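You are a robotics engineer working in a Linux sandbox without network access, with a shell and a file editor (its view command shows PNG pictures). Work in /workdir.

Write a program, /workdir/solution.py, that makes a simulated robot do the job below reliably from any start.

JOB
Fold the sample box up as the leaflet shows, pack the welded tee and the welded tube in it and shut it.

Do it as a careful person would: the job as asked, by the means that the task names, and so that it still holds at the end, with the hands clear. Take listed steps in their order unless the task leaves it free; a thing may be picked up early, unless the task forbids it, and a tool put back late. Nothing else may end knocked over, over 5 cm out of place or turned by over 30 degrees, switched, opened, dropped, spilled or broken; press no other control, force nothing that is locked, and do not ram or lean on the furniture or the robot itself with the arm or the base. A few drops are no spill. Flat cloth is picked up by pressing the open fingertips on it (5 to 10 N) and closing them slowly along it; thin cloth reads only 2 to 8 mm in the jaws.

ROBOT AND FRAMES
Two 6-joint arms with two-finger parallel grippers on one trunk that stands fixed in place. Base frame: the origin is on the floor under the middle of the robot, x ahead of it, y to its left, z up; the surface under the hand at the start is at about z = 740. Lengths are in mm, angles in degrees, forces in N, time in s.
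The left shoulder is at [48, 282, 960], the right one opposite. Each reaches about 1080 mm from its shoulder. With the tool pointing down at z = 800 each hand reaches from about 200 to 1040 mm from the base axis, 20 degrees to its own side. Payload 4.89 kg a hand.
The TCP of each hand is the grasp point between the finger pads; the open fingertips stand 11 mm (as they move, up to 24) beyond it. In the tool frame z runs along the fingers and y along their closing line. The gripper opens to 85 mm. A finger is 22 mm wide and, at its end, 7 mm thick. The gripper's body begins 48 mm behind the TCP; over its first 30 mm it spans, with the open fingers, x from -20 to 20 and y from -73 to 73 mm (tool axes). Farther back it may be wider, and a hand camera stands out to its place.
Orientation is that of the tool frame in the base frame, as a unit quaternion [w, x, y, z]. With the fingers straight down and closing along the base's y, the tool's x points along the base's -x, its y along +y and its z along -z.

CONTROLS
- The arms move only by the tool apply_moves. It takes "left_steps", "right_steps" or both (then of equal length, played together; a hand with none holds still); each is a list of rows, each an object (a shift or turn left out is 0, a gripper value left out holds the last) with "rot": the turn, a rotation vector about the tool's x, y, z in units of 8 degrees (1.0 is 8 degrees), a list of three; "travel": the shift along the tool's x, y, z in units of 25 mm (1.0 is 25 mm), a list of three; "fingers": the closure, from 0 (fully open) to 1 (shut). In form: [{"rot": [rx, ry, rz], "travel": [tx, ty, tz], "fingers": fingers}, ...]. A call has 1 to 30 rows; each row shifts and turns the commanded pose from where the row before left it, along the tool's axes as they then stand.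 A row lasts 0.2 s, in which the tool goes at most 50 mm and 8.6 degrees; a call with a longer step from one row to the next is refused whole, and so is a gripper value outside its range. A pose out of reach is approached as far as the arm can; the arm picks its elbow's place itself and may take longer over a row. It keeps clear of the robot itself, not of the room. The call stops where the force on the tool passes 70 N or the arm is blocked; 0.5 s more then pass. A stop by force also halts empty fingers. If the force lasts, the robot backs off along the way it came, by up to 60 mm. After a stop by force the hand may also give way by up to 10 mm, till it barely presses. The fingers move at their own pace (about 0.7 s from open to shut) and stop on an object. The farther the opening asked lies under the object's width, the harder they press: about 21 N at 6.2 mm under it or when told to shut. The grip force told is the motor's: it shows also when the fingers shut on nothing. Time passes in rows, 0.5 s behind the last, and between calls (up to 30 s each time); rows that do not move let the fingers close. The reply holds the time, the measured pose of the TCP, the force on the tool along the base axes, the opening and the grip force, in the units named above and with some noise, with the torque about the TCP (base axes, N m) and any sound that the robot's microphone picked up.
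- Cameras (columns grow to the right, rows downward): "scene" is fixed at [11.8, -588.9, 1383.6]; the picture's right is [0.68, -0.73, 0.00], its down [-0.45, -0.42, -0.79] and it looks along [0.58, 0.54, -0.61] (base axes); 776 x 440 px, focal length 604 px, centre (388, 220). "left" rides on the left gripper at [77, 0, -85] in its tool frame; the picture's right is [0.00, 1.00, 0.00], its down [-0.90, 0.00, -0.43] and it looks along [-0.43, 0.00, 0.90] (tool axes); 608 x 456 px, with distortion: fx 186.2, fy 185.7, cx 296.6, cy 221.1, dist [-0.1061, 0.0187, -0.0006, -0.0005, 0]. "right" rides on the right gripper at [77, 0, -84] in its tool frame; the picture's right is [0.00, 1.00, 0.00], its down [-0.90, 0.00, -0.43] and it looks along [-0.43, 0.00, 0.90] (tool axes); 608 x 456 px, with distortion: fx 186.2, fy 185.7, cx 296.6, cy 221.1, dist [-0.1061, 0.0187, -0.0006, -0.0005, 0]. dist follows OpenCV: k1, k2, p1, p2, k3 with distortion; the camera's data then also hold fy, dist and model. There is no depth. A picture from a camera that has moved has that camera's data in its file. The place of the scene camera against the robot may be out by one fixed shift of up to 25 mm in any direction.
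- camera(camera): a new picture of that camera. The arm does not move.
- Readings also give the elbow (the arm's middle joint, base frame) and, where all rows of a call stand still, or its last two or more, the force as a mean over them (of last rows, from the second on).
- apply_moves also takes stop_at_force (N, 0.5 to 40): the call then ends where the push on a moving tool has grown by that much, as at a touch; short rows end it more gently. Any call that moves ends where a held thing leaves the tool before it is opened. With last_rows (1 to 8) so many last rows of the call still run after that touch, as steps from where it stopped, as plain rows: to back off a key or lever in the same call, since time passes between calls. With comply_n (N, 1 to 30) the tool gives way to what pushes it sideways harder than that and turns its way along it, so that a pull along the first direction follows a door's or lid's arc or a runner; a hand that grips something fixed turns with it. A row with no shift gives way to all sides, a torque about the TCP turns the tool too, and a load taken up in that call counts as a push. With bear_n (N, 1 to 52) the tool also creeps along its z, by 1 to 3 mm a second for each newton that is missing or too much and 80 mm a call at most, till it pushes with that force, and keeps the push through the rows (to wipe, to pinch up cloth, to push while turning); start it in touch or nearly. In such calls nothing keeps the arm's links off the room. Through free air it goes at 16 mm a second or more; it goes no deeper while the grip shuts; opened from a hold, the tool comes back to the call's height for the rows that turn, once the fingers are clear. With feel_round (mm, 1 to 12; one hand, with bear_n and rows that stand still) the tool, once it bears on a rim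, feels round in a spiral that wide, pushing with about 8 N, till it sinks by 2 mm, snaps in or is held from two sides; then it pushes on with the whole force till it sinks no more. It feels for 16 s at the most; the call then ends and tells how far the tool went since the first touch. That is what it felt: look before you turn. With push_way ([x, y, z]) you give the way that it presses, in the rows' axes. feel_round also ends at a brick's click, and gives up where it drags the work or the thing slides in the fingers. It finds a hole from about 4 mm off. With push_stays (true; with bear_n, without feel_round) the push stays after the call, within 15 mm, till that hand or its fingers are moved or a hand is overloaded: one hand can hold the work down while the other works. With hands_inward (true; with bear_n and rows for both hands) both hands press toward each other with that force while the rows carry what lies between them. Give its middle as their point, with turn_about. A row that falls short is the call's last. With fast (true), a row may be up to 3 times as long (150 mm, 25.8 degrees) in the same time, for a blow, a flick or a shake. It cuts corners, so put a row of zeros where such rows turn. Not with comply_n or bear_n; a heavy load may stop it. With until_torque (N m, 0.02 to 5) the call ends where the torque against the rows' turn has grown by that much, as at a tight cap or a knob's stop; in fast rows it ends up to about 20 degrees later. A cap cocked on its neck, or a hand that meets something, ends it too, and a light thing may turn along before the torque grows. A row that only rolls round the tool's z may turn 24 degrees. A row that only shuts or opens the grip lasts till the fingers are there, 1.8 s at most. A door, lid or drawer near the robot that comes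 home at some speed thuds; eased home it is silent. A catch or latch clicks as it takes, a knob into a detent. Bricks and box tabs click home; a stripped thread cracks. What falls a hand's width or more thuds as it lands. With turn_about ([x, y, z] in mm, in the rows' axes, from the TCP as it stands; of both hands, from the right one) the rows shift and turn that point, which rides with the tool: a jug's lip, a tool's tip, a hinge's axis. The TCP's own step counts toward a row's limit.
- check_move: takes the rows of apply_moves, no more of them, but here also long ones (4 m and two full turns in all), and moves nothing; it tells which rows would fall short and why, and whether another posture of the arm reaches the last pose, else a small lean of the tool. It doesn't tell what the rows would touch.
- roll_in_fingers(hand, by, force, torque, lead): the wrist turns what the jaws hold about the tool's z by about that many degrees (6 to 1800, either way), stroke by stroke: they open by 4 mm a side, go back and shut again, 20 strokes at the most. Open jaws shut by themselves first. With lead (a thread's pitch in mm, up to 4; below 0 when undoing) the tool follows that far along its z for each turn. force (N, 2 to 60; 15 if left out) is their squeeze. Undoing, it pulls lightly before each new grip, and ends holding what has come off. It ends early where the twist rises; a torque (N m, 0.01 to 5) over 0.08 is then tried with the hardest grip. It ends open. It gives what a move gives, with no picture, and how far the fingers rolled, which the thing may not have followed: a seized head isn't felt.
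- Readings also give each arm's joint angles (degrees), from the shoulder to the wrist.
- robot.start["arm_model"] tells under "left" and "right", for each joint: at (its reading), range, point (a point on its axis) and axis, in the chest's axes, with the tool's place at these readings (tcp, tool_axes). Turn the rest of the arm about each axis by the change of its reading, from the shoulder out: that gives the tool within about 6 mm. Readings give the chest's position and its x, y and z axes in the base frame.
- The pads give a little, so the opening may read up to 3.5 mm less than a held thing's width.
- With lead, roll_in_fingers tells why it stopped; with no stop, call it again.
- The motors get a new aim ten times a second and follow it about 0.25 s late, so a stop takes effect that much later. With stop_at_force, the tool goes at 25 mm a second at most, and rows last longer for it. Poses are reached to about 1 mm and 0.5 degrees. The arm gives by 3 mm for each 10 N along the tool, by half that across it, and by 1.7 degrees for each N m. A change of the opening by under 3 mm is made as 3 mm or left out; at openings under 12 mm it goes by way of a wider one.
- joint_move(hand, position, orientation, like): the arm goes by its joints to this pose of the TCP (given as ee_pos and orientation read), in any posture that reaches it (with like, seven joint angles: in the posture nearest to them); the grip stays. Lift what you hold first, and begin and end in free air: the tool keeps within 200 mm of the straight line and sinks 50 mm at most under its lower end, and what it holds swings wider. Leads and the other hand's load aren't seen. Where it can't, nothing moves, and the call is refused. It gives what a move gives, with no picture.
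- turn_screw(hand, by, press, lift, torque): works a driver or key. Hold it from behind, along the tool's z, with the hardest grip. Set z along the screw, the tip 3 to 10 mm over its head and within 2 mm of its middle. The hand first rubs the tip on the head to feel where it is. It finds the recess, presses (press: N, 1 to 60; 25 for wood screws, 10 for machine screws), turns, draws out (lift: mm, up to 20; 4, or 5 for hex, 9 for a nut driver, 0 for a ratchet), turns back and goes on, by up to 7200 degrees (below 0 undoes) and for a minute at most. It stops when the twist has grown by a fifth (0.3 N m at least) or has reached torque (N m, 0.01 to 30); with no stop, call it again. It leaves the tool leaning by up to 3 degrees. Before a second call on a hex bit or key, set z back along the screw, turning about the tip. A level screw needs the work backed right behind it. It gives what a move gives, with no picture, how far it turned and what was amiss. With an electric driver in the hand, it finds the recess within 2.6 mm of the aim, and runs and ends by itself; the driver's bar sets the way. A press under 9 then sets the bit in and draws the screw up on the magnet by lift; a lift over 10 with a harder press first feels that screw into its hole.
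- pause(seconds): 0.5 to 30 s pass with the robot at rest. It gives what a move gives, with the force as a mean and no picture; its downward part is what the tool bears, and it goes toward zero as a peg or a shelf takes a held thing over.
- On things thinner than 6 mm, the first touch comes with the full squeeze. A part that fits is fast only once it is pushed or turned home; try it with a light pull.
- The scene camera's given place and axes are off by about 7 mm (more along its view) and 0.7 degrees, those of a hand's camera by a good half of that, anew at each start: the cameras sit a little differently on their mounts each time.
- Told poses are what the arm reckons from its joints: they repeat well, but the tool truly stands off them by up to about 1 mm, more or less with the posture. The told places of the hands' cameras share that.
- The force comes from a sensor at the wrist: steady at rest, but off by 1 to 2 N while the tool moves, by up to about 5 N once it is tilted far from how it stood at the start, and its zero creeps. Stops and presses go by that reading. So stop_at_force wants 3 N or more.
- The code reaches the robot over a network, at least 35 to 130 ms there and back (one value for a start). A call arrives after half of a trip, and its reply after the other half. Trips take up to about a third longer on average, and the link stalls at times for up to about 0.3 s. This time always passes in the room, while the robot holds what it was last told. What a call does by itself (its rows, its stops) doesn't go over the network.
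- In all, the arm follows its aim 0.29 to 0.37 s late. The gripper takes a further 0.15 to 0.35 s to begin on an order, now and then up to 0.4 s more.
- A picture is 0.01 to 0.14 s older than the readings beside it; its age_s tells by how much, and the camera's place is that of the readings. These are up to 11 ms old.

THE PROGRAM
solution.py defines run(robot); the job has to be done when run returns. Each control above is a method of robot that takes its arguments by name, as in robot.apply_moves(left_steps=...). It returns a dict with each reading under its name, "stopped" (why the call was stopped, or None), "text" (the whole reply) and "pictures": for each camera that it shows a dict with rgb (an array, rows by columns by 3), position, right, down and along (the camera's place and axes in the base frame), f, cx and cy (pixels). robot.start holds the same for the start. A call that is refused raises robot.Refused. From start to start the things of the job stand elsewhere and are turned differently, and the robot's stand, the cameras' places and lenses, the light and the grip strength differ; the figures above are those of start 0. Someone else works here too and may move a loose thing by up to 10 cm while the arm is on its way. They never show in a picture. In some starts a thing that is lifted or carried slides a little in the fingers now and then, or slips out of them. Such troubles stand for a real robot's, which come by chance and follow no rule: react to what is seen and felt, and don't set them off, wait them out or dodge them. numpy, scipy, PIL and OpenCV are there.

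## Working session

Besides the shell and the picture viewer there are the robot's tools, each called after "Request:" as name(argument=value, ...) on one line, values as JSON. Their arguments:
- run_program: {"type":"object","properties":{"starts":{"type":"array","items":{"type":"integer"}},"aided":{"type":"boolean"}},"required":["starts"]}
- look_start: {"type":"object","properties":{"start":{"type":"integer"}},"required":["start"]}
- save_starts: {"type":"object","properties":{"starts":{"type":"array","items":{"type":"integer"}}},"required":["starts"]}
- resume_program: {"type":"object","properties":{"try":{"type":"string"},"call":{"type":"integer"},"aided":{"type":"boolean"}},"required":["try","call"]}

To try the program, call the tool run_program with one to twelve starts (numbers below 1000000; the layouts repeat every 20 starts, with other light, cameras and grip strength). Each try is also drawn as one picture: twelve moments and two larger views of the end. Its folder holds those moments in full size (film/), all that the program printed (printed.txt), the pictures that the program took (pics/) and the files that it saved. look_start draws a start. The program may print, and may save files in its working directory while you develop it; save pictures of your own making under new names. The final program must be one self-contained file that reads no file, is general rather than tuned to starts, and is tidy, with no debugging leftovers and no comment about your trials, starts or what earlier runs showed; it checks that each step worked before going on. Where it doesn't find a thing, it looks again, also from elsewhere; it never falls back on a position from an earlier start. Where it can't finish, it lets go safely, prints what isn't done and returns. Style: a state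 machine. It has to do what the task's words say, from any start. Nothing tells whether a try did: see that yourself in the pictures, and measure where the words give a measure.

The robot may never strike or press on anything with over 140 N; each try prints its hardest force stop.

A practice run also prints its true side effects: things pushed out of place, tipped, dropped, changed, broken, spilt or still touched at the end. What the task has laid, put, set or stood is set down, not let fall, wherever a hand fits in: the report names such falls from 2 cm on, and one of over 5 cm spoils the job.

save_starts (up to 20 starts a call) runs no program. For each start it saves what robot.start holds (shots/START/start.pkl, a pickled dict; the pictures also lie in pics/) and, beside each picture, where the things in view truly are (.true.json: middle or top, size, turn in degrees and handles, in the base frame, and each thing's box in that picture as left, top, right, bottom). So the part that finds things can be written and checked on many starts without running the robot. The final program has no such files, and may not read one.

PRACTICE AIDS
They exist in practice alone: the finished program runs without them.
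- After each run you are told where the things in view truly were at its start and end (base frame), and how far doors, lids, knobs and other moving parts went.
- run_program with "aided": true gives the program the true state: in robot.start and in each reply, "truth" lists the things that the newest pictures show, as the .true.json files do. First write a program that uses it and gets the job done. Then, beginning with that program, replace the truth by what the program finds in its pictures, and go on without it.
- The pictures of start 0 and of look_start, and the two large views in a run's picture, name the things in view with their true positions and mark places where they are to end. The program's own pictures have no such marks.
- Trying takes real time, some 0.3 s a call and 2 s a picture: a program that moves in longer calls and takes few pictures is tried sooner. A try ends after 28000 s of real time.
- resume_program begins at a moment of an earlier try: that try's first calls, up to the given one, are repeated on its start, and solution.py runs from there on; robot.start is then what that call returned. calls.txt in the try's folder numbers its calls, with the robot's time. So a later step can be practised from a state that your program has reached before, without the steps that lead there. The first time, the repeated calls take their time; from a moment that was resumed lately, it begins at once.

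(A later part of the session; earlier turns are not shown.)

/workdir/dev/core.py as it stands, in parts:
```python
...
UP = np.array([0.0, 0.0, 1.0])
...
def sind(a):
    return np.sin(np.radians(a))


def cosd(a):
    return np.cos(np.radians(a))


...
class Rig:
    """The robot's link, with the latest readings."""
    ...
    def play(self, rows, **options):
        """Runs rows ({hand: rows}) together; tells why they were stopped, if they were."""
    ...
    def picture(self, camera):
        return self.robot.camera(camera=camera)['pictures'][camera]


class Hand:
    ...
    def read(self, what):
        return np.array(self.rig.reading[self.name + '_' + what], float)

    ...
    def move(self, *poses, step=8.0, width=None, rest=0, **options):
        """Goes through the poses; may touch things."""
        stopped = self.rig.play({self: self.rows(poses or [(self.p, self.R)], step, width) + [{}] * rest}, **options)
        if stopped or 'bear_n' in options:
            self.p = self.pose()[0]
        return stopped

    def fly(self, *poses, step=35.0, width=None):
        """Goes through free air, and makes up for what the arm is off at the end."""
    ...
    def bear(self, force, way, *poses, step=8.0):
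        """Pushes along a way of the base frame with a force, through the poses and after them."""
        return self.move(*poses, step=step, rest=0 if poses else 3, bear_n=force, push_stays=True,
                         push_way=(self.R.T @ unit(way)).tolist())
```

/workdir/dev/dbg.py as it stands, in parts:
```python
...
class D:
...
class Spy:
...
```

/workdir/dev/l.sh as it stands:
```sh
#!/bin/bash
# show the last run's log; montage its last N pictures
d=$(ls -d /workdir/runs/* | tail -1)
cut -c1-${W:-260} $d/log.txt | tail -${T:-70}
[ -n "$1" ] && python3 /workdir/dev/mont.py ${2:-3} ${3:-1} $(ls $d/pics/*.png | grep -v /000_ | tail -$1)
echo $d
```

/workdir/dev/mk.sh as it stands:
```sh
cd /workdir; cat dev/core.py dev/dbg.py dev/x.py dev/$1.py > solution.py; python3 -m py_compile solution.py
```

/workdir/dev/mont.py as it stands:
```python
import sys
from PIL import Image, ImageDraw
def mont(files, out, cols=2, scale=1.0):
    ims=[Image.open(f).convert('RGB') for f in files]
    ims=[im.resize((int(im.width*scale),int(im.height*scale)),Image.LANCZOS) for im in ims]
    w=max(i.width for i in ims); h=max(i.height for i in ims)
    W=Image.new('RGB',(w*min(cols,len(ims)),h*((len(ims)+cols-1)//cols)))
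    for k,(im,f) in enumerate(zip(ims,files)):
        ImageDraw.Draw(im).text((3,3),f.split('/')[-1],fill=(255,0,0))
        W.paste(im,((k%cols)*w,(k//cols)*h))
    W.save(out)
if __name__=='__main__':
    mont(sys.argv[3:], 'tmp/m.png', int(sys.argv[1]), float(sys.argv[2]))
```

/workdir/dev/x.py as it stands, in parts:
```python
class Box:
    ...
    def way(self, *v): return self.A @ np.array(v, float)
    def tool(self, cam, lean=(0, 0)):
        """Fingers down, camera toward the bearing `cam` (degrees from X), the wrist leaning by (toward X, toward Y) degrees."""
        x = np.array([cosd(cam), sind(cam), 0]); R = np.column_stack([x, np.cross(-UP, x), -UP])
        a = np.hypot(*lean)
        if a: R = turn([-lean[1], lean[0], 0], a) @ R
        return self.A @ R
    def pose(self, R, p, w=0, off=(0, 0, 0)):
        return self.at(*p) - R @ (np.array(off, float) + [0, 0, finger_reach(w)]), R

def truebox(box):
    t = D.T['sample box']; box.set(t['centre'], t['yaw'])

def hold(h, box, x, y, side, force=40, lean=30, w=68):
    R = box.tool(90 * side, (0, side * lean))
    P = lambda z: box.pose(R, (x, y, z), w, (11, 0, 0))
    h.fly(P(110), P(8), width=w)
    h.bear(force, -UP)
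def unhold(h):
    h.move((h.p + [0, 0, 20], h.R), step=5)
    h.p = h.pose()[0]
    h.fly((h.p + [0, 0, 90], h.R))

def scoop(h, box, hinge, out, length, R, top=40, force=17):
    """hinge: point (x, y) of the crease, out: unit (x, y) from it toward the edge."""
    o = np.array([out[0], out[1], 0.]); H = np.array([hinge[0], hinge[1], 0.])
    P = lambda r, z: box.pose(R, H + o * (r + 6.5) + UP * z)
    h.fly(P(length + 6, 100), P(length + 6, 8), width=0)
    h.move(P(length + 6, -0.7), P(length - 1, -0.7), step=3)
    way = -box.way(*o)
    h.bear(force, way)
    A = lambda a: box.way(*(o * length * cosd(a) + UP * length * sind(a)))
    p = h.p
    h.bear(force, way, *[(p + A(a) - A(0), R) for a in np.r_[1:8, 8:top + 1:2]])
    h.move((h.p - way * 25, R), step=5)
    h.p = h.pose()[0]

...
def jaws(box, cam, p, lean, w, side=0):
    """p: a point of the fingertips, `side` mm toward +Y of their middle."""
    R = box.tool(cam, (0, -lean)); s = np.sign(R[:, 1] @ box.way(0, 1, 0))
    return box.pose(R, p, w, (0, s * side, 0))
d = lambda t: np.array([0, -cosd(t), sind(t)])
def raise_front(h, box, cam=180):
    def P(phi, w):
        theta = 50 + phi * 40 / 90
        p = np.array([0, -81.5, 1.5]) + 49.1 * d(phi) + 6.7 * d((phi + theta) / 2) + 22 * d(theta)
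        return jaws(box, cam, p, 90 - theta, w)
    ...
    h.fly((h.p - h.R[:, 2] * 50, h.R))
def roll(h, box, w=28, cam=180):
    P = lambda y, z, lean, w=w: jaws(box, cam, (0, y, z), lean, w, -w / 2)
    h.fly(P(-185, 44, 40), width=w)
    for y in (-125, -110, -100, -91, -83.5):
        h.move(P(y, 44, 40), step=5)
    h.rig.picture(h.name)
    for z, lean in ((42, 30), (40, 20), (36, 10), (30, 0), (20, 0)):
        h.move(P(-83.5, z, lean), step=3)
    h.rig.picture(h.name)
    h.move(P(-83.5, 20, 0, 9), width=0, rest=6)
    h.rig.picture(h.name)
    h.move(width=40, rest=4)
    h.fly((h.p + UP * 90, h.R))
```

Request:
resume_program(try="022_start1", call=30, aided=true)

```text
start 1: the program ran to its end; ended at 269 s after 65 calls; force stops 0; side effects: none; picture: runs/023_start1/film.png
truly, at the start (base frame, mm): sample box middle [491.0, 70.0, 741.0], turned 0.0 degrees; welded tee middle [471.0, -298.0, 750.0], turned 55.0 degrees; sample box inside top [491.0, 72.0, 743.0], turned 0.0 degrees; welded tube middle [393.0, 436.0, 750.0], turned -96.0 degrees; sample box lid flap middle [489.0, 374.0, 741.0], turned to 0.0 degrees (shut 90.0, open 0.0); sample box inner wall middle [492.0, -91.0, 741.0], turned to 0.0 degrees (shut 90.0, open 0.0); sample box wall top middle [492.0, -64.0, 741.0], turned to -0.0 degrees (shut 90.0, open 0.0); sample box right front ear middle [608.0, -36.0, 741.0], turned to -0.0 degrees (shut 90.0, open 0.0); sample box front wall middle [492.0, -36.0, 741.0], turned to -0.0 degrees (shut 90.0, open 0.0); sample box right lid wing middle [596.0, 281.0, 741.0], turned to 0.0 degrees (shut 90.0, open 0.0); sample box lid middle [490.0, 278.0, 741.0], turned to 0.0 degrees (shut 90.0, open 0.0);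 leaflet middle [762.0, 90.0, 873.0], turned -91.0 degrees; sample box right side middle [607.0, 71.0, 741.0], turned to 0.0 degrees (shut 90.0, open 0.0); sample box left front ear middle [376.0, -38.0, 741.0], turned to -0.0 degrees (shut 90.0, open 0.0); sample box left lid wing middle [384.0, 280.0, 741.0], turned to 0.0 degrees (shut 90.0, open 0.0); sample box right back ear middle [606.0, 177.0, 741.0], turned to 0.0 degrees (shut 90.0, open 0.0)
truly, at the end (base frame, mm): sample box middle [495.0, 71.0, 741.0], turned 0.0 degrees; welded tee middle [471.0, -298.0, 750.0], turned 55.0 degrees; sample box inside top [495.0, 73.0, 743.0], turned 0.0 degrees; welded tube middle [393.0, 436.0, 750.0], turned -96.0 degrees; sample box inner wall middle [495.0, -35.0, 810.0], turned to 10.3 degrees (shut 90.0, open 0.0); sample box wall top middle [495.0, -41.0, 784.0], turned to 42.0 degrees (shut 90.0, open 0.0); sample box front wall middle [495.0, -26.0, 761.0], turned to 51.7 degrees (shut 90.0, open 0.0); sample box left back ear middle [430.0, 152.0, 767.0], turned to 82.7 degrees (shut 90.0, open 0.0); sample box right front ear middle [558.0, -10.0, 767.0], turned to 85.3 degrees (shut 90.0, open 0.0); sample box left front ear middle [432.0, -10.0, 767.0], turned to 85.6 degrees (shut 90.0, open 0.0); sample box right back ear middle [560.0, 152.0, 767.0], turned to 82.9 degrees (shut 90.0, open 0.0); sample box left side middle [402.0, 71.0, 766.0], turned to 87.8 degrees (shut 90.0, open 0.0); sample box right side middle [588.0, 71.0, 766.0], turned to 87.4 degrees (shut 90.0, open 0.0); sample box back wall middle [495.0, 177.0, 742.0], turned to 0.1 degrees (shut 90.0, open 0.0); sample box lid middle [495.0, 278.0, 742.0], turned to -0.1 degrees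 (shut 90.0, open 0.0); sample box left lid wing middle [389.0, 281.0, 742.0], turned to 0.0 degrees (shut 90.0, open 0.0)
truly, parts that move: sample box lid flap turns from 90 (shut) to 0 (open) degrees: 0 at the start, 0 to 0 on the way, 0 at the end; sample box inner wall turns from 90 (shut) to 0 (open) degrees: 0 at the start, 0 to 25.6 on the way, 10.3 at the end; sample box wall top turns from 90 (shut) to 0 (open) degrees: -0 at the start, -0 to 80.2 on the way, 42 at the end; sample box right front ear turns from 90 (shut) to 0 (open) degrees: -0 at the start, -66.9 to 157.4 on the way, 85.3 at the end; sample box front wall turns from 90 (shut) to 0 (open) degrees: -0 at the start, -0.1 to 90.7 on the way, 51.7 at the end; sample box right lid wing turns from 90 (shut) to 0 (open) degrees: 0 at the start, 0 to 0 on the way, -0 at the end; sample box lid turns from 90 (shut) to 0 (open) degrees: 0 at the start, -0.3 to 0 on the way, -0.1 at the end; sample box right side turns from 90 (shut) to 0 (open) degrees: 0 at the start, 0 to 157.2 on the way, 87.4 at the end
```

```bash
cd /workdir && W=200 dev/l.sh 4 2 1
```

```text
start lbe=-40 lfe=-40 LS=94 rbe=-38 rfe=-38 RS=94 @493,70,741/0/0 tee@471,-298,750/55/0 tube@393,436,750/-96/0
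#3 111s l tip 111 92 7 F 0 0 -0 w45 oF -1 2 19 |  
#4 116s l tip 49 115 7 F 1 0 -0 w46 oF -1 2 19 | rbe=39 
#5 122s l tip 42 51 18 F -1 0 -0 w45 oF -1 2 19 | rbe=157 RS=84 
#6 126s l tip 36 99 7 F -0 0 -0 w45 oF -1 1 19 | rbe=83 RS=82 
#7 127s l tip 38 102 80 F 0 0 -0 w46 oF 0 -0 21 |  
#8 130s l tip -111 92 6 F 0 -0 -0 w45 oF 0 0 19 | LS=93 
#9 134s l tip -50 115 7 F -1 1 -1 w46 oF -0 -0 19 | lbe=37 @494,70,741/0/0 
#10 140s l tip -43 51 18 F 0 1 -0 w45 oF -0 -0 19 | lbe=159 LS=85 
#11 144s l tip -36 99 7 F 0 -1 -1 w45 oF -0 -0 19 | lbe=83 LS=88 
#12 146s l tip -39 102 80 F -0 -0 -1 w46 oF 0 -0 19 |  
#13 147s r tip 1 5 19 F 1 0 0 w68 oF -0 0 -1 |  ['stopped in row 4 (right hand): the held thing left the tool;']
#18 156s r tip 110 -92 7 F 0 -0 0 w45 oF -4 -4 39 |  
#19 161s r tip 49 -115 7 F 1 -1 0 w46 oF -3 -3 39 | rfe=39 RS=89 
#20 167s r tip 42 -51 18 F -1 -1 -0 w45 oF -3 -3 39 | rfe=157 RS=84 
#21 171s r tip 35 -100 8 F -0 -0 -0 w45 oF -3 -3 39 | rfe=84 
#22 172s r tip 38 -102 80 F 0 -1 -1 w45 oF -3 -3 39 |  
#23 175s r tip -112 -92 7 F 0 -0 0 w45 oF -4 -4 40 |  
#24 180s r tip -50 -115 6 F -1 -2 -1 w46 oF -3 -4 39 | lfe=39 LS=90 
#25 185s r tip -43 -51 18 F 1 -1 -0 w45 oF -3 -4 39 | lfe=158 LS=84 
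#26 189s r tip -37 -100 7 F 0 0 0 w45 oF -3 -3 39 | lfe=83 LS=88 
#27 191s r tip -39 -102 79 F 0 -0 -1 w45 oF -2 -3 38 |  
#28 195s r tip -1 -200 152 F 0 -0 -0 w45 oF -3 -3 39 |  
#30 197s r tip 0 -197 7 F 0 -1 0 w0 oF -3 -3 39 |  
#31 199s r tip 0 -190 -0 F -0 -3 4 w0 oF -3 -3 38 |  
#32 200s r tip 0 -188 -0 F -1 -15 6 w0 oF -3 -2 39 |  
#33 206s r tip 1 -172 37 F 0 -11 5 w0 oF -3 1 39 | in=26 @494,71,741/0/0 top=22 
#34 208s r tip 0 -192 35 F 0 0 -1 w0 oF -3 0 38 | in=8 top=6 
#35 211s r tip -0 -186 22 F 1 1 0 w40 oF -3 0 38 |  
#36 213s r tip 0 -151 21 F 2 -1 0 w40 oF -3 0 38 | FW=3 in=12 top=10 
#37 215s r tip -1 -148 22 F 1 8 1 w3 oF -2 -0 39 | FW=5 in=25 top=19 
#38 218s r tip -1 -137 48 F 3 7 -7 w3 oF -3 -1 39 | FW=31 in=17 top=14 
#39 221s r tip -1 -113 68 F 1 2 -10 w3 oF -3 -1 39 | FW=59 in=9 lfe=86 top=8 
#40 224s r tip 0 -83 79 F -2 -4 -14 w3 oF -2 -1 41 | FW=87 in=1 lfe=89 rfe=89 @495,71,743/0/1 top=2 
#41 pause | 
#42 232s r tip 0 -82 80 F 0 -1 0 w25 oF -2 -0 38 | FW=75 in=10 rfe=87 @495,71,741/0/0 top=8 
#43 234s r tip -0 -124 66 F 1 1 0 w25 oF -2 -0 38 | FW=48 lfe=84 rfe=84 
#44 235s r tip 0 -139 114 F 1 0 -0 w25 oF -2 -1 38 |  
#45 237s r tip 0 -175 53 F 1 1 0 w28 oF -2 0 38 |  
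#46 240s r tip -0 -115 53 F 2 -1 0 w28 oF -2 -1 38 | FW=71 lfe=87 rfe=86 
#47 241s r tip 1 -101 54 F 2 -1 2 w28 oF -2 -1 38 | FW=83 rfe=88 
#48 243s r tip 0 -91 53 F 0 -3 3 w28 oF -2 0 38 | FW=90 lfe=90 rfe=91 top=11 
#49 244s r tip 0 -83 55 F 1 -4 7 w30 oF -2 -0 38 | in=14 lfe=94 top=16 
#50 245s r tip 0 -75 56 F 1 -2 7 w31 oF -2 -0 38 |  
#52 247s r tip 1 -73 53 F 1 -2 5 w32 oF -2 0 38 |  
#53 248s r tip 1 -72 49 F 2 -2 8 w32 oF -2 -0 38 | in=21 top=21 
#54 249s r tip 1 -70 44 F 1 -1 12 w34 oF -2 -0 38 | in=24 rfe=93 top=33 
#55 251s r tip 1 -70 37 F -0 -1 14 w36 oF -2 -0 38 | lfe=92 rfe=95 top=51 
#56 253s r tip 2 -71 28 F -2 -4 17 w36 oF -2 -0 38 | RS=85 top=67 
#58 256s r tip 1 -79 26 F -0 1 9 w34 oF -2 -0 38 | FW=82 in=20 lfe=89 rfe=89 RS=87 top=80 
#60 263s r tip 1 -79 29 F 0 -1 5 w45 oF -2 -0 38 | FW=91 in=15 lfe=92 rfe=94 top=71 
#61 264s r tip -0 -81 112 F 0 -0 -0 w40 oF -2 0 38 | FW=52 in=10 lfe=86 rfe=85 top=42 
#62 266s r tip 1 -79 113 F 0 -0 -1 w40 oF -2 -0 38 |  
#63 267s l tip -1 14 12 F -0 -0 -0 w68 oF 0 -1 -0 |  ['stopped in row 4 (left hand): the held thing left the tool; ']
#64 269s l tip -2 14 101 F -0 -1 0 w68 oF -0 -0 -1 |  
/workdir/runs/023_start1
```

```bash
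cd /workdir
python3 - <<'E'
s=open('dev/x.py').read()
s=s.replace("+ 22 * d(theta)","+ (22 - phi / 22) * d(theta)")
s=s[:s.index('def roll(')]
s+='''def crease(h, box, cam=180, top=110):
    H1 = np.array([0, -81.5, 50.6])
    def P(b):
        lift = 1.5 + 6.5 * abs(sind(b - 70))
        return jaws(box, cam, H1 + 6.7 * d(90 + b / 2) + 26 * d(90 + b) + lift * d(b), 20, 0)
    s = P(0)
    h.fly((h.p + box.way(0, -30, 0), h.R), (s[0] + box.way(0, -75, 0), s[1]), width=0)
    h.move(s, step=8)
    for b0 in range(10, top, 40):
        h.move(*[P(b) for b in range(b0, min(b0 + 30, top) + 1, 10)], step=3)
    h.rig.robot.pause(seconds=10)
    h.rig.picture(h.name)
    h.move(*[P(b) for b in range(top, 49, -10)], step=4)
    h.move((h.p + box.way(0, -75, 0), h.R), step=8)
def roll(h, box, w=34, cam=180):
    P = lambda y, z, lean, w=w: jaws(box, cam, (0, y, z), lean, w, -w / 2)
    h.fly(P(-165, 42, 45), width=w)
    for y in (-115, -100, -83.5):
        h.move(P(y, 42, 45), step=5)
    for z, lean in ((42, 30), (40, 15), (34, 0), (24, 0)):
        h.move(P(-83.5, z, lean), step=3)
    h.rig.picture(h.name)
    for v in (26, 18, 0):
        rows = h.rows([P(-83.5, 24, 0, max(v, 9))], 3)
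        h.rig.play({h: rows + h.rows([(h.p, h.R)], 3, v) + [{}] * 4})
    h.rig.picture(h.name)
    h.move(width=30, rest=4)
    h.fly((h.p + UP * 90, h.R))
'''
open('dev/x.py','w').write(s)
E
cat > dev/e15.py <<'E'
def run(robot):
    rig = Rig(Spy(robot)); B, F = rig.hands['left'], rig.hands['right']
    box = Box((0, 0), 0); truebox(box); D.frame = lambda: (box.C, box.A)
    raise_front(F, box)
    crease(F, box)
    roll(F, box)
    unhold(B)
    rig.picture('right')
E
dev/mk.sh e15
```

```text
(no output)
```

Request:
resume_program(try="023_start1", call=64, aided=true)

```text
start 1: the program ran to its end; ended at 293 s after 39 calls; force stops 0; side effects: none; picture: runs/024_start1/film.png
truly, at the start (base frame, mm): sample box middle [491.0, 70.0, 741.0], turned 0.0 degrees; welded tee middle [471.0, -298.0, 750.0], turned 55.0 degrees; sample box inside top [491.0, 72.0, 743.0], turned 0.0 degrees; welded tube middle [393.0, 436.0, 750.0], turned -96.0 degrees; sample box lid flap middle [489.0, 374.0, 741.0], turned to 0.0 degrees (shut 90.0, open 0.0); sample box inner wall middle [492.0, -91.0, 741.0], turned to 0.0 degrees (shut 90.0, open 0.0); sample box wall top middle [492.0, -64.0, 741.0], turned to -0.0 degrees (shut 90.0, open 0.0); sample box right front ear middle [608.0, -36.0, 741.0], turned to -0.0 degrees (shut 90.0, open 0.0); sample box front wall middle [492.0, -36.0, 741.0], turned to -0.0 degrees (shut 90.0, open 0.0); sample box right lid wing middle [596.0, 281.0, 741.0], turned to 0.0 degrees (shut 90.0, open 0.0); sample box lid middle [490.0, 278.0, 741.0], turned to 0.0 degrees (shut 90.0, open 0.0); leaflet middle [762.0, 90.0, 873.0], turned -91.0 degrees; sample box right side middle [607.0, 71.0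, 741.0], turned to 0.0 degrees (shut 90.0, open 0.0); sample box left front ear middle [376.0, -38.0, 741.0], turned to -0.0 degrees (shut 90.0, open 0.0); sample box left lid wing middle [384.0, 280.0, 741.0], turned to 0.0 degrees (shut 90.0, open 0.0); sample box right back ear middle [606.0, 177.0, 741.0], turned to 0.0 degrees (shut 90.0, open 0.0)
truly, at the end (base frame, mm): sample box middle [495.0, 71.0, 741.0], turned 0.0 degrees; welded tee middle [471.0, -298.0, 750.0], turned 55.0 degrees; sample box inside top [495.0, 72.0, 743.0], turned 0.0 degrees; welded tube middle [393.0, 436.0, 750.0], turned -96.0 degrees; sample box inner wall middle [494.0, -20.0, 801.0], turned to 33.8 degrees (shut 90.0, open 0.0); sample box wall top middle [494.0, -40.0, 784.0], turned to 56.5 degrees (shut 90.0, open 0.0); sample box front wall middle [494.0, -26.0, 761.0], turned to 52.1 degrees (shut 90.0, open 0.0); sample box left back ear middle [431.0, 152.0, 766.0], turned to 82.7 degrees (shut 90.0, open 0.0); sample box right back ear middle [559.0, 152.0, 766.0], turned to 82.9 degrees (shut 90.0, open 0.0); sample box left side middle [403.0, 71.0, 766.0], turned to 90.2 degrees (shut 90.0, open 0.0); sample box right front ear middle [556.0, -9.0, 766.0], turned to 87.6 degrees (shut 90.0, open 0.0); sample box right side middle [586.0, 70.0, 766.0], turned to 90.3 degrees (shut 90.0, open 0.0); sample box back wall middle [495.0, 177.0, 742.0], turned to 0.2 degrees (shut 90.0, open 0.0); sample box lid middle [496.0, 278.0, 742.0], turned to -0.3 degrees (shut 90.0, open 0.0); sample box left lid wing middle [390.0, 281.0, 742.0], turned to -0.0 degrees (shut 90.0, open 0.0); sample box right lid wing middle [601.0, 281.0, 742.0], turned to -0.0 degrees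 (shut 90.0, open 0.0)
truly, parts that move: sample box lid flap turns from 90 (shut) to 0 (open) degrees: 0 at the start, 0 to 0 on the way, 0 at the end; sample box inner wall turns from 90 (shut) to 0 (open) degrees: 0 at the start, 0 to 68.2 on the way, 33.8 at the end; sample box wall top turns from 90 (shut) to 0 (open) degrees: -0 at the start, -0 to 98.1 on the way, 56.5 at the end; sample box right front ear turns from 90 (shut) to 0 (open) degrees: -0 at the start, -37.6 to 157.4 on the way, 87.6 at the end; sample box front wall turns from 90 (shut) to 0 (open) degrees: -0 at the start, -0.1 to 90.7 on the way, 52.1 at the end; sample box right lid wing turns from 90 (shut) to 0 (open) degrees: 0 at the start, 0 to 0 on the way, -0 at the end; sample box lid turns from 90 (shut) to 0 (open) degrees: 0 at the start, -0.4 to 0 on the way, -0.3 at the end; sample box right side turns from 90 (shut) to 0 (open) degrees: 0 at the start, 0 to 93.9 on the way, 90.3 at the end
```

```bash
cd /workdir && W=200 dev/l.sh 4 2 1
```

```text
start in=8 lbe=83 lfe=83 LS=88 rbe=83 rfe=84 RS=83 @494,71,741/0/0 top=6 tube@393,436,750/-96/0
#1 211s r tip -0 -186 20 F 1 1 0 w40 oF -3 0 39 |  
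#2 213s r tip 0 -151 21 F 2 -1 0 w40 oF -2 0 38 | FW=3 in=11 top=10 
#3 215s r tip 0 -149 22 F 3 7 2 w3 oF -2 -0 38 | in=25 top=19 
#4 218s r tip 0 -137 48 F 4 4 -5 w3 oF -3 -1 39 | FW=30 in=18 top=15 
#5 221s r tip 0 -113 68 F 1 0 -7 w3 oF -3 -0 39 | FW=59 in=10 lfe=86 top=9 
#6 224s r tip 0 -83 76 F -0 -4 -1 w3 oF -3 -0 39 | FW=87 in=1 lfe=89 rfe=89 top=2 
#7 pause | 
#8 232s r tip -0 -82 75 F -0 -2 0 w25 oF -3 -0 39 | FW=76 in=9 rfe=87 top=8 
#9 234s r tip -1 -122 64 F 1 1 0 w25 oF -4 -0 39 | FW=48 lfe=84 rfe=84 
#10 235s r tip -0 -138 111 F 1 0 -0 w25 oF -3 -0 39 |  
#11 237s r tip -0 -164 84 F 0 0 0 w0 oF -3 0 38 | @495,71,741/0/0 
#12 240s r tip -0 -90 82 F 1 -1 2 w0 oF -3 -0 39 | FW=78 in=15 lfe=88 rfe=87 top=14 
#13 243s r tip 0 -68 80 F 1 -3 2 w0 oF -3 0 39 | FW=91 in=17 lfe=90 rfe=91 top=16 
#14 246s r tip 0 -53 65 F 1 -2 6 w0 oF -3 -0 38 | in=25 lfe=94 rfe=95 top=45 
#15 248s r tip 0 -50 54 F 0 0 7 w0 oF -2 -0 39 | rfe=97 RS=86 top=68 
#16 pause | in=22 top=71
#18 261s r tip -0 -62 76 F 1 -0 0 w0 oF -3 0 39 | FW=79 in=14 lfe=88 rfe=88 top=50 
#19 264s r tip -0 -136 76 F 1 1 0 w0 oF -2 -0 38 | FW=52 in=11 lfe=85 rfe=84 top=40 
#20 266s r tip -0 -153 54 F 2 1 1 w34 oF -2 -1 38 |  
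#21 268s r tip 0 -104 54 F 1 -0 3 w34 oF -2 -1 39 | FW=66 lfe=87 rfe=87 top=46 
#22 270s r tip 0 -89 54 F 1 -0 1 w34 oF -2 -1 39 | FW=78 
#23 271s r tip -0 -73 55 F 2 -1 2 w34 oF -2 -1 39 | FW=89 lfe=90 rfe=90 
#24 273s r tip -0 -70 52 F 3 -0 3 w34 oF -2 -1 39 | FW=90 in=15 lfe=92 rfe=93 top=59 
#25 274s r tip 0 -69 46 F 1 -2 4 w34 oF -2 -1 39 | in=20 RS=88 top=75 
#26 276s r tip 0 -67 37 F 1 0 5 w34 oF -2 -1 39 | in=23 LS=90 RS=90 top=97 
#27 277s r tip 0 -67 27 F -0 2 6 w35 oF -2 -1 39 | in=38 rfe=91 
#28 cam right | tee@471,-298,750/55/0
#29 280s r tip -0 -70 25 F -0 5 2 w27 oF -2 -1 39 | in=47 lfe=90 
#30 283s r tip -0 -73 25 F 1 5 0 w19 oF -2 -2 39 | FW=89 in=61 
#31 284s r tip -0 -75 25 F 2 -0 2 w18 oF -2 -2 39 | in=68 top=93 ['stopped in row 3 (right hand): the held thing left the tool;']
#33 286s r tip -0 -74 26 F 1 2 2 w30 oF -2 -2 39 | in=54 
#34 288s r tip 0 -75 115 F -0 0 -0 w30 oF -2 -2 39 | FW=52 in=34 lfe=88 rfe=88 top=56 
#35 289s r tip -0 -79 116 F 0 0 -0 w30 oF -2 -2 39 |  
#36 290s l tip -2 12 10 F -0 -0 0 w58 oF 0 0 -0 |  ['stopped in row 4 (left hand): the held thing left the tool; ']
#37 292s l tip -3 13 102 F 0 -0 -0 w68 oF 0 0 -0 |  
#38 292s l tip -2 14 102 F 0 -0 0 w68 oF 0 0 -0 |  
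/workdir/runs/024_start1
```

```bash
cd /workdir && python3 - <<'E'
s=open('dev/x.py').read()
s=s.replace("""        rows = h.rows([P(-83.5, 24, 0, max(v, 9))], 3)
        h.rig.play({h: rows + h.rows([(h.p, h.R)], 3, v) + [{}] * 4})
""","""        h.move(P(-83.5, 24, 0, max(v, 9)), step=3)
        h.move(width=v, rest=3)
    h.rig.robot.pause(seconds=3)
""")
open('dev/x.py','w').write(s)
E
dev/mk.sh e15
```

```text
(no output)
```

Request:
resume_program(try="023_start1", call=64, aided=true)

```text
start 1: the program ran to its end; ended at 299 s after 42 calls; force stops 0; side effects: none; picture: runs/025_start1/film.png
truly, at the start (base frame, mm): sample box middle [491.0, 70.0, 741.0], turned 0.0 degrees; welded tee middle [471.0, -298.0, 750.0], turned 55.0 degrees; sample box inside top [491.0, 72.0, 743.0], turned 0.0 degrees; welded tube middle [393.0, 436.0, 750.0], turned -96.0 degrees; sample box lid flap middle [489.0, 374.0, 741.0], turned to 0.0 degrees (shut 90.0, open 0.0); sample box inner wall middle [492.0, -91.0, 741.0], turned to 0.0 degrees (shut 90.0, open 0.0); sample box wall top middle [492.0, -64.0, 741.0], turned to -0.0 degrees (shut 90.0, open 0.0); sample box right front ear middle [608.0, -36.0, 741.0], turned to -0.0 degrees (shut 90.0, open 0.0); sample box front wall middle [492.0, -36.0, 741.0], turned to -0.0 degrees (shut 90.0, open 0.0); sample box right lid wing middle [596.0, 281.0, 741.0], turned to 0.0 degrees (shut 90.0, open 0.0); sample box lid middle [490.0, 278.0, 741.0], turned to 0.0 degrees (shut 90.0, open 0.0); leaflet middle [762.0, 90.0, 873.0], turned -91.0 degrees; sample box right side middle [607.0, 71.0, 741.0], turned to 0.0 degrees (shut 90.0, open 0.0); sample box left front ear middle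 [376.0, -38.0, 741.0], turned to -0.0 degrees (shut 90.0, open 0.0); sample box left lid wing middle [384.0, 280.0, 741.0], turned to 0.0 degrees (shut 90.0, open 0.0); sample box right back ear middle [606.0, 177.0, 741.0], turned to 0.0 degrees (shut 90.0, open 0.0)
truly, at the end (base frame, mm): sample box middle [495.0, 71.0, 741.0], turned 0.0 degrees; welded tee middle [471.0, -298.0, 750.0], turned 55.0 degrees; sample box inside top [495.0, 72.0, 743.0], turned 0.0 degrees; welded tube middle [393.0, 436.0, 750.0], turned -96.0 degrees; sample box inner wall middle [494.0, -19.0, 800.0], turned to 37.5 degrees (shut 90.0, open 0.0); sample box wall top middle [494.0, -40.0, 784.0], turned to 56.7 degrees (shut 90.0, open 0.0); sample box front wall middle [494.0, -26.0, 761.0], turned to 52.1 degrees (shut 90.0, open 0.0); sample box left back ear middle [431.0, 153.0, 766.0], turned to 82.7 degrees (shut 90.0, open 0.0); sample box right back ear middle [559.0, 152.0, 766.0], turned to 82.9 degrees (shut 90.0, open 0.0); sample box left side middle [403.0, 71.0, 766.0], turned to 90.2 degrees (shut 90.0, open 0.0); sample box left front ear middle [432.0, -9.0, 766.0], turned to 87.5 degrees (shut 90.0, open 0.0); sample box right front ear middle [557.0, -9.0, 766.0], turned to 87.5 degrees (shut 90.0, open 0.0); sample box right side middle [586.0, 70.0, 766.0], turned to 90.2 degrees (shut 90.0, open 0.0); sample box back wall middle [495.0, 177.0, 742.0], turned to 0.1 degrees (shut 90.0, open 0.0); sample box lid middle [495.0, 278.0, 742.0], turned to -0.1 degrees (shut 90.0, open 0.0); sample box left lid wing middle [390.0, 281.0, 742.0], turned to -0.0 degrees (shut 90.0, open 0.0)
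truly, parts that move: sample box lid flap turns from 90 (shut) to 0 (open) degrees: 0 at the start, 0 to 0 on the way, 0 at the end; sample box inner wall turns from 90 (shut) to 0 (open) degrees: 0 at the start, 0 to 66.9 on the way, 37.5 at the end; sample box wall top turns from 90 (shut) to 0 (open) degrees: -0 at the start, -0 to 98.3 on the way, 56.7 at the end; sample box right front ear turns from 90 (shut) to 0 (open) degrees: -0 at the start, -0 to 97 on the way, 87.5 at the end; sample box front wall turns from 90 (shut) to 0 (open) degrees: -0 at the start, -0 to 90.7 on the way, 52.1 at the end; sample box right lid wing turns from 90 (shut) to 0 (open) degrees: 0 at the start, 0 to 0 on the way, 0 at the end; sample box lid turns from 90 (shut) to 0 (open) degrees: 0 at the start, -0.3 to 0 on the way, -0.1 at the end; sample box right side turns from 90 (shut) to 0 (open) degrees: 0 at the start, 0 to 90.2 on the way, 90.2 at the end
```

```bash
cd /workdir && T=17 W=200 dev/l.sh 4 2 1
```

```text
#23 271s r tip -0 -73 54 F 1 -1 2 w34 oF -2 -1 39 | FW=89 lfe=90 rfe=90 
#24 273s r tip -0 -70 52 F 3 -1 3 w34 oF -2 -1 39 | FW=90 in=14 lfe=91 rfe=92 top=60 
#25 274s r tip 0 -68 46 F 2 -2 4 w34 oF -2 -1 39 | in=18 RS=88 top=76 
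#26 276s r tip 0 -67 36 F -0 0 5 w34 oF -2 -1 39 | in=23 LS=90 RS=90 top=97 
#27 277s r tip 1 -67 26 F 0 2 5 w34 oF -2 -1 39 | in=36 rfe=90 
#29 278s r tip -0 -69 25 F 1 6 1 w35 oF -2 -1 39 | in=40 
#30 281s r tip -1 -70 24 F 0 5 2 w27 oF -2 -1 39 | in=48 lfe=90 
#31 282s r tip -0 -73 25 F -0 6 0 w27 oF -2 -1 39 | FW=89 in=52 
#32 284s r tip -0 -73 25 F -2 4 1 w20 oF -2 -1 39 | in=61 
#33 285s r tip -1 -74 25 F 2 3 -1 w19 oF -2 -2 39 |  ['stopped in row 2 (right hand): the held thing left the tool;']
#34 287s r tip -1 -74 25 F 1 2 3 w18 oF -2 -2 39 | in=66 top=94 
#35 pause | 
#37 294s r tip -1 -74 27 F -0 1 2 w30 oF -2 -2 39 | in=55 top=92 
#38 295s r tip -1 -75 115 F -0 0 -0 w30 oF -2 -2 39 | FW=52 in=38 lfe=88 rfe=88 top=57 
#39 296s r tip -1 -75 115 F 0 -0 -1 w30 oF -2 -2 39 |  
#40 298s l tip -1 14 12 F -0 -0 0 w68 oF -0 -0 -1 |  ['stopped in row 4 (left hand): the held thing left the tool; ']
#41 299s l tip -2 14 102 F -0 -0 0 w68 oF 0 -0 -0 |  
/workdir/runs/025_start1
```

View /workdir/tmp/m.png

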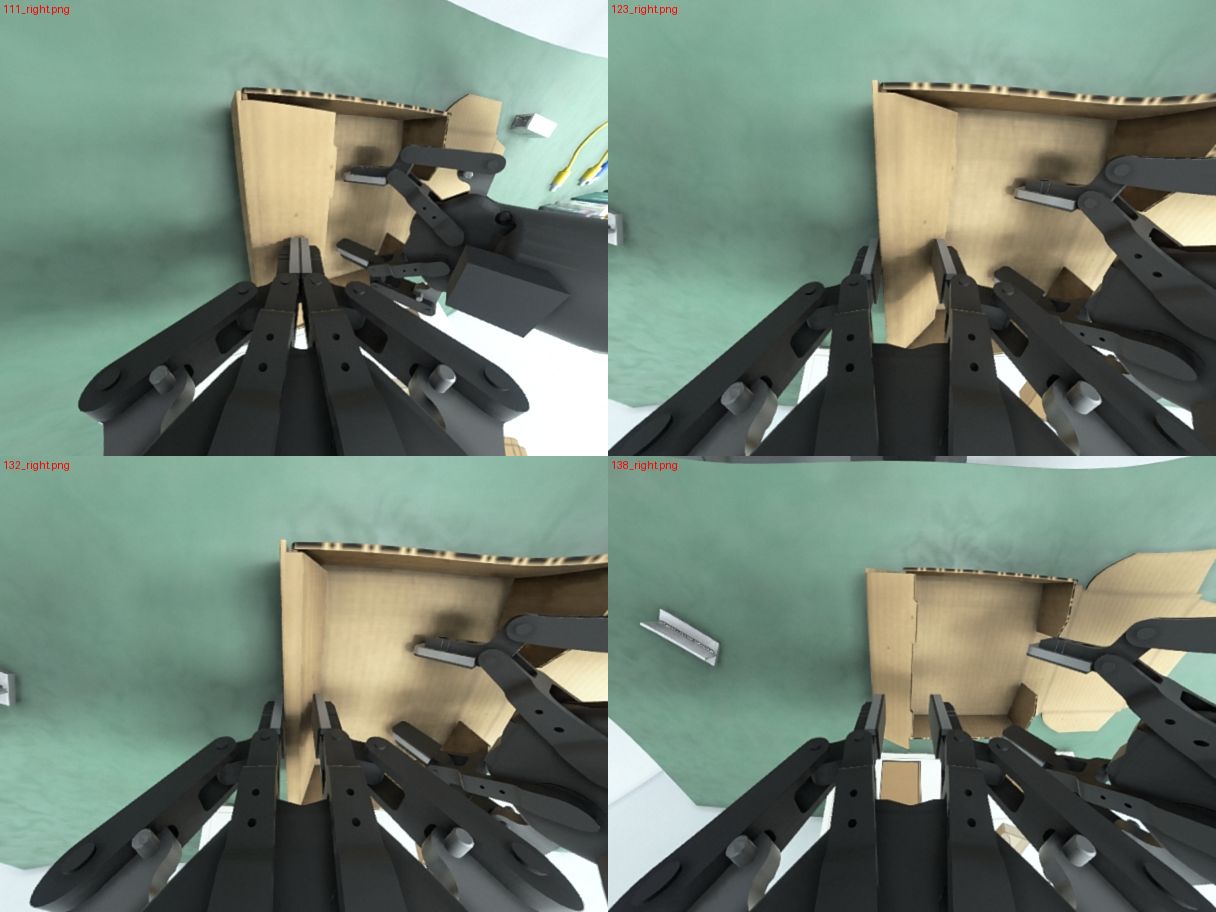

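```bash
cd /workdir && cat > dev/e16.py <<'E'
def run(robot):
    rig = Rig(Spy(robot)); B, h = rig.hands['left'], rig.hands['right']
    box = Box((0, 0), 0); truebox(box); D.frame = lambda: (box.C, box.A)
    P = lambda y, z, lean, w: jaws(box, 180, (0, y, z), lean, w, -w / 2)
    h.move(P(-83.5, 16, 0, 26), step=3)
    h.move(P(-83.5, 9, 0, 26), step=3)
    h.move(P(-83.5, 9, 0, 20), step=3)
    h.move(width=0, rest=3)
    h.move(P(-83.5, 9, 0, 12), step=1)
    h.move(rest=3)
    h.move(P(-83.5, 12, 0, 10), step=1)
    h.move(rest=3)
    h.rig.picture(h.name)
    h.move(width=30, rest=4)
    h.fly((h.p + UP * 90, h.R))
    rig.picture('right')
E
dev/mk.sh e16
```

```text
(no output)
```

Request:
resume_program(try="025_start1", call=94, aided=true)

```text
start 1: the program ran to its end; ended at 297 s after 12 calls; force stops 0; side effects: lab box is still touched; picture: runs/026_start1/film.png
truly, at the start (base frame, mm): sample box middle [491.0, 70.0, 741.0], turned 0.0 degrees; welded tee middle [471.0, -298.0, 750.0], turned 55.0 degrees; sample box inside top [491.0, 72.0, 743.0], turned 0.0 degrees; welded tube middle [393.0, 436.0, 750.0], turned -96.0 degrees; sample box lid flap middle [489.0, 374.0, 741.0], turned to 0.0 degrees (shut 90.0, open 0.0); sample box inner wall middle [492.0, -91.0, 741.0], turned to 0.0 degrees (shut 90.0, open 0.0); sample box wall top middle [492.0, -64.0, 741.0], turned to -0.0 degrees (shut 90.0, open 0.0); sample box right front ear middle [608.0, -36.0, 741.0], turned to -0.0 degrees (shut 90.0, open 0.0); sample box front wall middle [492.0, -36.0, 741.0], turned to -0.0 degrees (shut 90.0, open 0.0); sample box right lid wing middle [596.0, 281.0, 741.0], turned to 0.0 degrees (shut 90.0, open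 0.0); sample box lid middle [490.0, 278.0, 741.0], turned to 0.0 degrees (shut 90.0, open 0.0); leaflet middle [762.0, 90.0, 873.0], turned -91.0 degrees; sample box right side middle [607.0, 71.0, 741.0], turned to 0.0 degrees (shut 90.0, open 0.0); sample box left front ear middle [376.0, -38.0, 741.0], turned to -0.0 degrees (shut 90.0, open 0.0); sample box left lid wing middle [384.0, 280.0, 741.0], turned to 0.0 degrees (shut 90.0, open 0.0); sample box right back ear middle [606.0, 177.0, 741.0], turned to 0.0 degrees (shut 90.0, open 0.0)
truly, at the end (base frame, mm): sample box middle [495.0, 71.0, 741.0], turned 0.0 degrees; welded tee middle [471.0, -298.0, 750.0], turned 55.0 degrees; sample box inside top [495.0, 73.0, 743.0], turned 0.0 degrees; welded tube middle [393.0, 436.0, 750.0], turned -96.0 degrees; sample box wall top middle [495.0, -7.0, 791.0], turned to 77.2 degrees (shut 90.0, open 0.0); sample box back wall middle [495.0, 177.0, 741.0], turned to 0.3 degrees (shut 90.0, open 0.0); sample box left back ear middle [431.0, 153.0, 766.0], turned to 82.7 degrees (shut 90.0, open 0.0); sample box right back ear middle [559.0, 153.0, 766.0], turned to 82.9 degrees (shut 90.0, open 0.0); sample box left side middle [404.0, 71.0, 766.0], turned to 90.2 degrees (shut 90.0, open 0.0); sample box right side middle [586.0, 71.0, 766.0], turned to 90.2 degrees (shut 90.0, open 0.0); sample box inner wall middle [495.0, -4.0, 768.0], turned to 101.8 degrees (shut 90.0, open 0.0); sample box front wall middle [495.0, -11.0, 766.0], turned to 89.6 degrees (shut 90.0, open 0.0); sample box right front ear middle [557.0, -7.0, 766.0], turned to 89.6 degrees (shut 90.0, open 0.0); sample box left front ear middle [433.0, -7.0, 766.0], turned to 89.6 degrees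 (shut 90.0, open 0.0); sample box lid middle [496.0, 278.0, 742.0], turned to -0.3 degrees (shut 90.0, open 0.0); sample box left lid wing middle [390.0, 282.0, 742.0], turned to -0.0 degrees (shut 90.0, open 0.0)
truly, parts that move: sample box lid flap turns from 90 (shut) to 0 (open) degrees: 0 at the start, 0 to 0 on the way, 0 at the end; sample box inner wall turns from 90 (shut) to 0 (open) degrees: 0 at the start, 0 to 108.6 on the way, 101.8 at the end; sample box wall top turns from 90 (shut) to 0 (open) degrees: -0 at the start, -0 to 98.3 on the way, 77.2 at the end; sample box right front ear turns from 90 (shut) to 0 (open) degrees: -0 at the start, -0 to 97 on the way, 89.6 at the end; sample box front wall turns from 90 (shut) to 0 (open) degrees: -0 at the start, -0 to 90.7 on the way, 89.6 at the end; sample box right lid wing turns from 90 (shut) to 0 (open) degrees: 0 at the start, 0 to 0 on the way, 0 at the end; sample box lid turns from 90 (shut) to 0 (open) degrees: 0 at the start, -0.3 to 0 on the way, -0.3 at the end; sample box right side turns from 90 (shut) to 0 (open) degrees: 0 at the start, 0 to 90.2 on the way, 90.2 at the end
```

```bash
cd /workdir && T=17 W=200 dev/l.sh 2 2 1
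```

```text
start FW=89 in=48 lbe=83 lfe=90 LS=90 rbe=83 rfe=90 RS=90 @495,71,741/0/0 top=98 tee@471,-298,750/55/0 tube@393,436,750/-96/0
#1 282s r tip 0 -71 18 F -1 2 5 w26 oF -2 -1 39 | in=56 
#2 283s r tip 0 -71 10 F 0 2 4 w26 oF -2 -1 39 | in=61 
#3 284s r tip 0 -72 10 F 1 9 0 w28 oF -2 -1 39 |  
#4 286s r tip 0 -78 11 F -1 -7 8 w9 oF -2 -1 39 | in=109 top=72 
#5 288s r tip 0 -78 11 F 0 1 6 w9 oF -2 -1 39 |  
#6 290s r tip 0 -78 11 F 0 2 6 w9 oF -2 -1 39 |  
#7 291s r tip 0 -78 11 F 1 6 -4 w9 oF -3 -1 39 |  
#8 293s r tip 0 -78 11 F 2 6 -3 w9 oF -2 -1 39 |  
#10 296s r tip -0 -78 12 F -0 0 -0 w30 oF -2 -1 39 | in=102 top=77 
#11 297s r tip 1 -79 102 F -0 -0 -1 w30 oF -2 -1 39 |  
/workdir/runs/026_start1
```

```bash
cd /workdir
python3 - <<'E'
s=open('dev/x.py').read()
s=s.replace("""    A = lambda a: box.way(*(o * length * cosd(a) + UP * length * sind(a)))
    p = h.p
    h.bear(force, way, *[(p + A(a) - A(0), R) for a in np.r_[1:8, 8:top + 1:2]])""","""    A = lambda z: box.way(*(o * np.sqrt(length ** 2 - z ** 2) + UP * z))
    p = h.p; zs = np.r_[0.8:6:0.8, 6:16:1.5, 16:40:2.5, 40:300:5]
    h.bear(force, way, *[(p + A(z) - A(0), R) for z in zs[zs <= length * sind(top)]])""")
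s+='''
def seat(h, box, cam=180):
    P = lambda z: jaws(box, cam, (0, -76, z), 0, 0)
    h.fly(P(100), P(57), width=0)
    h.bear(20, -UP)
    h.rig.robot.pause(seconds=10)
    h.move(P(70), step=4)
    h.fly(P(110))
b = lambda t: np.array([0, cosd(t), sind(t)])
def back(h, box, cam=180, w=60):
    H = np.array([0, 81.5, 1.5])
    P = lambda p: jaws(box, cam, p, -45, w, w / 2)
    start = H + [0, 242.5 - 30, 4.5]
    h.fly(P(start + [0, 70, 80]), P(start + [0, 70, 0]), width=w)
    h.move(P(start), step=8)
    for a0 in (5, 35, 65):
        h.move(*[P(H + 218 * b(a)) for a in range(a0, a0 + 26, 5)], step=12)
    H2 = H + 49.2 * UP
    for a in (100, 110, 120):
        h.move(P(H2 + 169 * b(a)), step=8)
    h.rig.robot.pause(seconds=15)
    h.rig.picture(h.name)
    h.move(*[P(H2 + 169 * b(a)) for a in (110, 100, 90)], *[P(H + 218 * b(a)) for a in range(85, 24, -5)], step=14)
    h.fly((h.p + box.way(0, 80, 0), h.R), (h.p + box.way(0, 80, 150), h.R))
'''
open('dev/x.py','w').write(s)
E
cat > dev/e17.py <<'E'
def run(robot):
    rig = Rig(Spy(robot)); B, F = rig.hands['left'], rig.hands['right']
    box = Box((0, 0), 0); truebox(box); D.frame = lambda: (box.C, box.A)
    seat(F, box)
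    D.quiet = True
    unhold(B)
    B.fly(box.pose(box.tool(180), (0, 300, 150)))
    hold(F, box, 0, 20, -1)
    rig.picture('left'); truebox(box)
    D.quiet = False
    scoop(B, box, (0, 81.5), (0, 1), 242.5, box.tool(180), top=42, force=12)
    back(B, box)
    unhold(F)
    rig.picture('left'); rig.picture('right')
E
dev/mk.sh e17
```

```text
(no output)
```

Request:
resume_program(try="026_start1", call=106, aided=true)

```text
start 1: the program ran to its end; ended at 399 s after 37 calls; force stops 0; side effects: none; picture: runs/027_start1/film.png
truly, at the start (base frame, mm): sample box middle [491.0, 70.0, 741.0], turned 0.0 degrees; welded tee middle [471.0, -298.0, 750.0], turned 55.0 degrees; sample box inside top [491.0, 72.0, 743.0], turned 0.0 degrees; welded tube middle [393.0, 436.0, 750.0], turned -96.0 degrees; sample box lid flap middle [489.0, 374.0, 741.0], turned to 0.0 degrees (shut 90.0, open 0.0); sample box inner wall middle [492.0, -91.0, 741.0], turned to 0.0 degrees (shut 90.0, open 0.0); sample box wall top middle [492.0, -64.0, 741.0], turned to -0.0 degrees (shut 90.0, open 0.0); sample box right front ear middle [608.0, -36.0, 741.0], turned to -0.0 degrees (shut 90.0, open 0.0); sample box front wall middle [492.0, -36.0, 741.0], turned to -0.0 degrees (shut 90.0, open 0.0); sample box right lid wing middle [596.0, 281.0, 741.0], turned to 0.0 degrees (shut 90.0, open 0.0); sample box lid middle [490.0, 278.0, 741.0], turned to 0.0 degrees (shut 90.0, open 0.0); leaflet middle [762.0, 90.0, 873.0], turned -91.0 degrees; sample box right side middle [607.0, 71.0, 741.0], turned to 0.0 degrees (shut 90.0, open 0.0); sample box left front ear middle [376.0, -38.0, 741.0], turned to -0.0 degrees (shut 90.0, open 0.0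); sample box left lid wing middle [384.0, 280.0, 741.0], turned to 0.0 degrees (shut 90.0, open 0.0); sample box right back ear middle [606.0, 177.0, 741.0], turned to 0.0 degrees (shut 90.0, open 0.0)
truly, at the end (base frame, mm): sample box middle [496.0, 70.0, 741.0], turned 0.0 degrees; welded tee middle [471.0, -298.0, 750.0], turned 55.0 degrees; sample box inside top [496.0, 72.0, 743.0], turned 0.0 degrees; welded tube middle [393.0, 436.0, 750.0], turned -96.0 degrees; sample box wall top middle [495.0, -9.0, 791.0], turned to 88.2 degrees (shut 90.0, open 0.0); sample box left back ear middle [432.0, 152.0, 766.0], turned to 82.7 degrees (shut 90.0, open 0.0); sample box right back ear middle [560.0, 151.0, 766.0], turned to 82.8 degrees (shut 90.0, open 0.0); sample box left side middle [404.0, 70.0, 766.0], turned to 90.1 degrees (shut 90.0, open 0.0); sample box right side middle [587.0, 69.0, 766.0], turned to 90.2 degrees (shut 90.0, open 0.0); sample box inner wall middle [495.0, -5.0, 767.0], turned to 91.0 degrees (shut 90.0, open 0.0); sample box front wall middle [495.0, -12.0, 766.0], turned to 89.4 degrees (shut 90.0, open 0.0); sample box back wall middle [496.0, 176.0, 742.0], turned to 0.5 degrees (shut 90.0, open 0.0); sample box lid middle [497.0, 277.0, 742.0], turned to -0.7 degrees (shut 90.0, open 0.0); sample box left lid wing middle [391.0, 281.0, 742.0], turned to -0.0 degrees (shut 90.0, open 0.0); sample box right lid wing middle [603.0, 280.0, 742.0], turned to -0.0 degrees (shut 90.0, open 0.0); leaflet middle [762.0, 90.0, 873.0], turned -91.0 degrees
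truly, parts that move: sample box lid flap turns from 90 (shut) to 0 (open) degrees: 0 at the start, 0 to 2.8 on the way, 0.1 at the end; sample box inner wall turns from 90 (shut) to 0 (open) degrees: 0 at the start, 0 to 108.6 on the way, 91 at the end; sample box wall top turns from 90 (shut) to 0 (open) degrees: -0 at the start, -0 to 97.6 on the way, 88.2 at the end; sample box right front ear turns from 90 (shut) to 0 (open) degrees: -0 at the start, -0 to -0 on the way, -0 at the end; sample box front wall turns from 90 (shut) to 0 (open) degrees: -0 at the start, -0 to 90.5 on the way, 89.4 at the end; sample box right lid wing turns from 90 (shut) to 0 (open) degrees: 0 at the start, 0 to 0 on the way, -0 at the end; sample box lid turns from 90 (shut) to 0 (open) degrees: 0 at the start, -0.9 to 7.3 on the way, -0.7 at the end; sample box right side turns from 90 (shut) to 0 (open) degrees: 0 at the start, 0 to 90.2 on the way, 90.2 at the end
```

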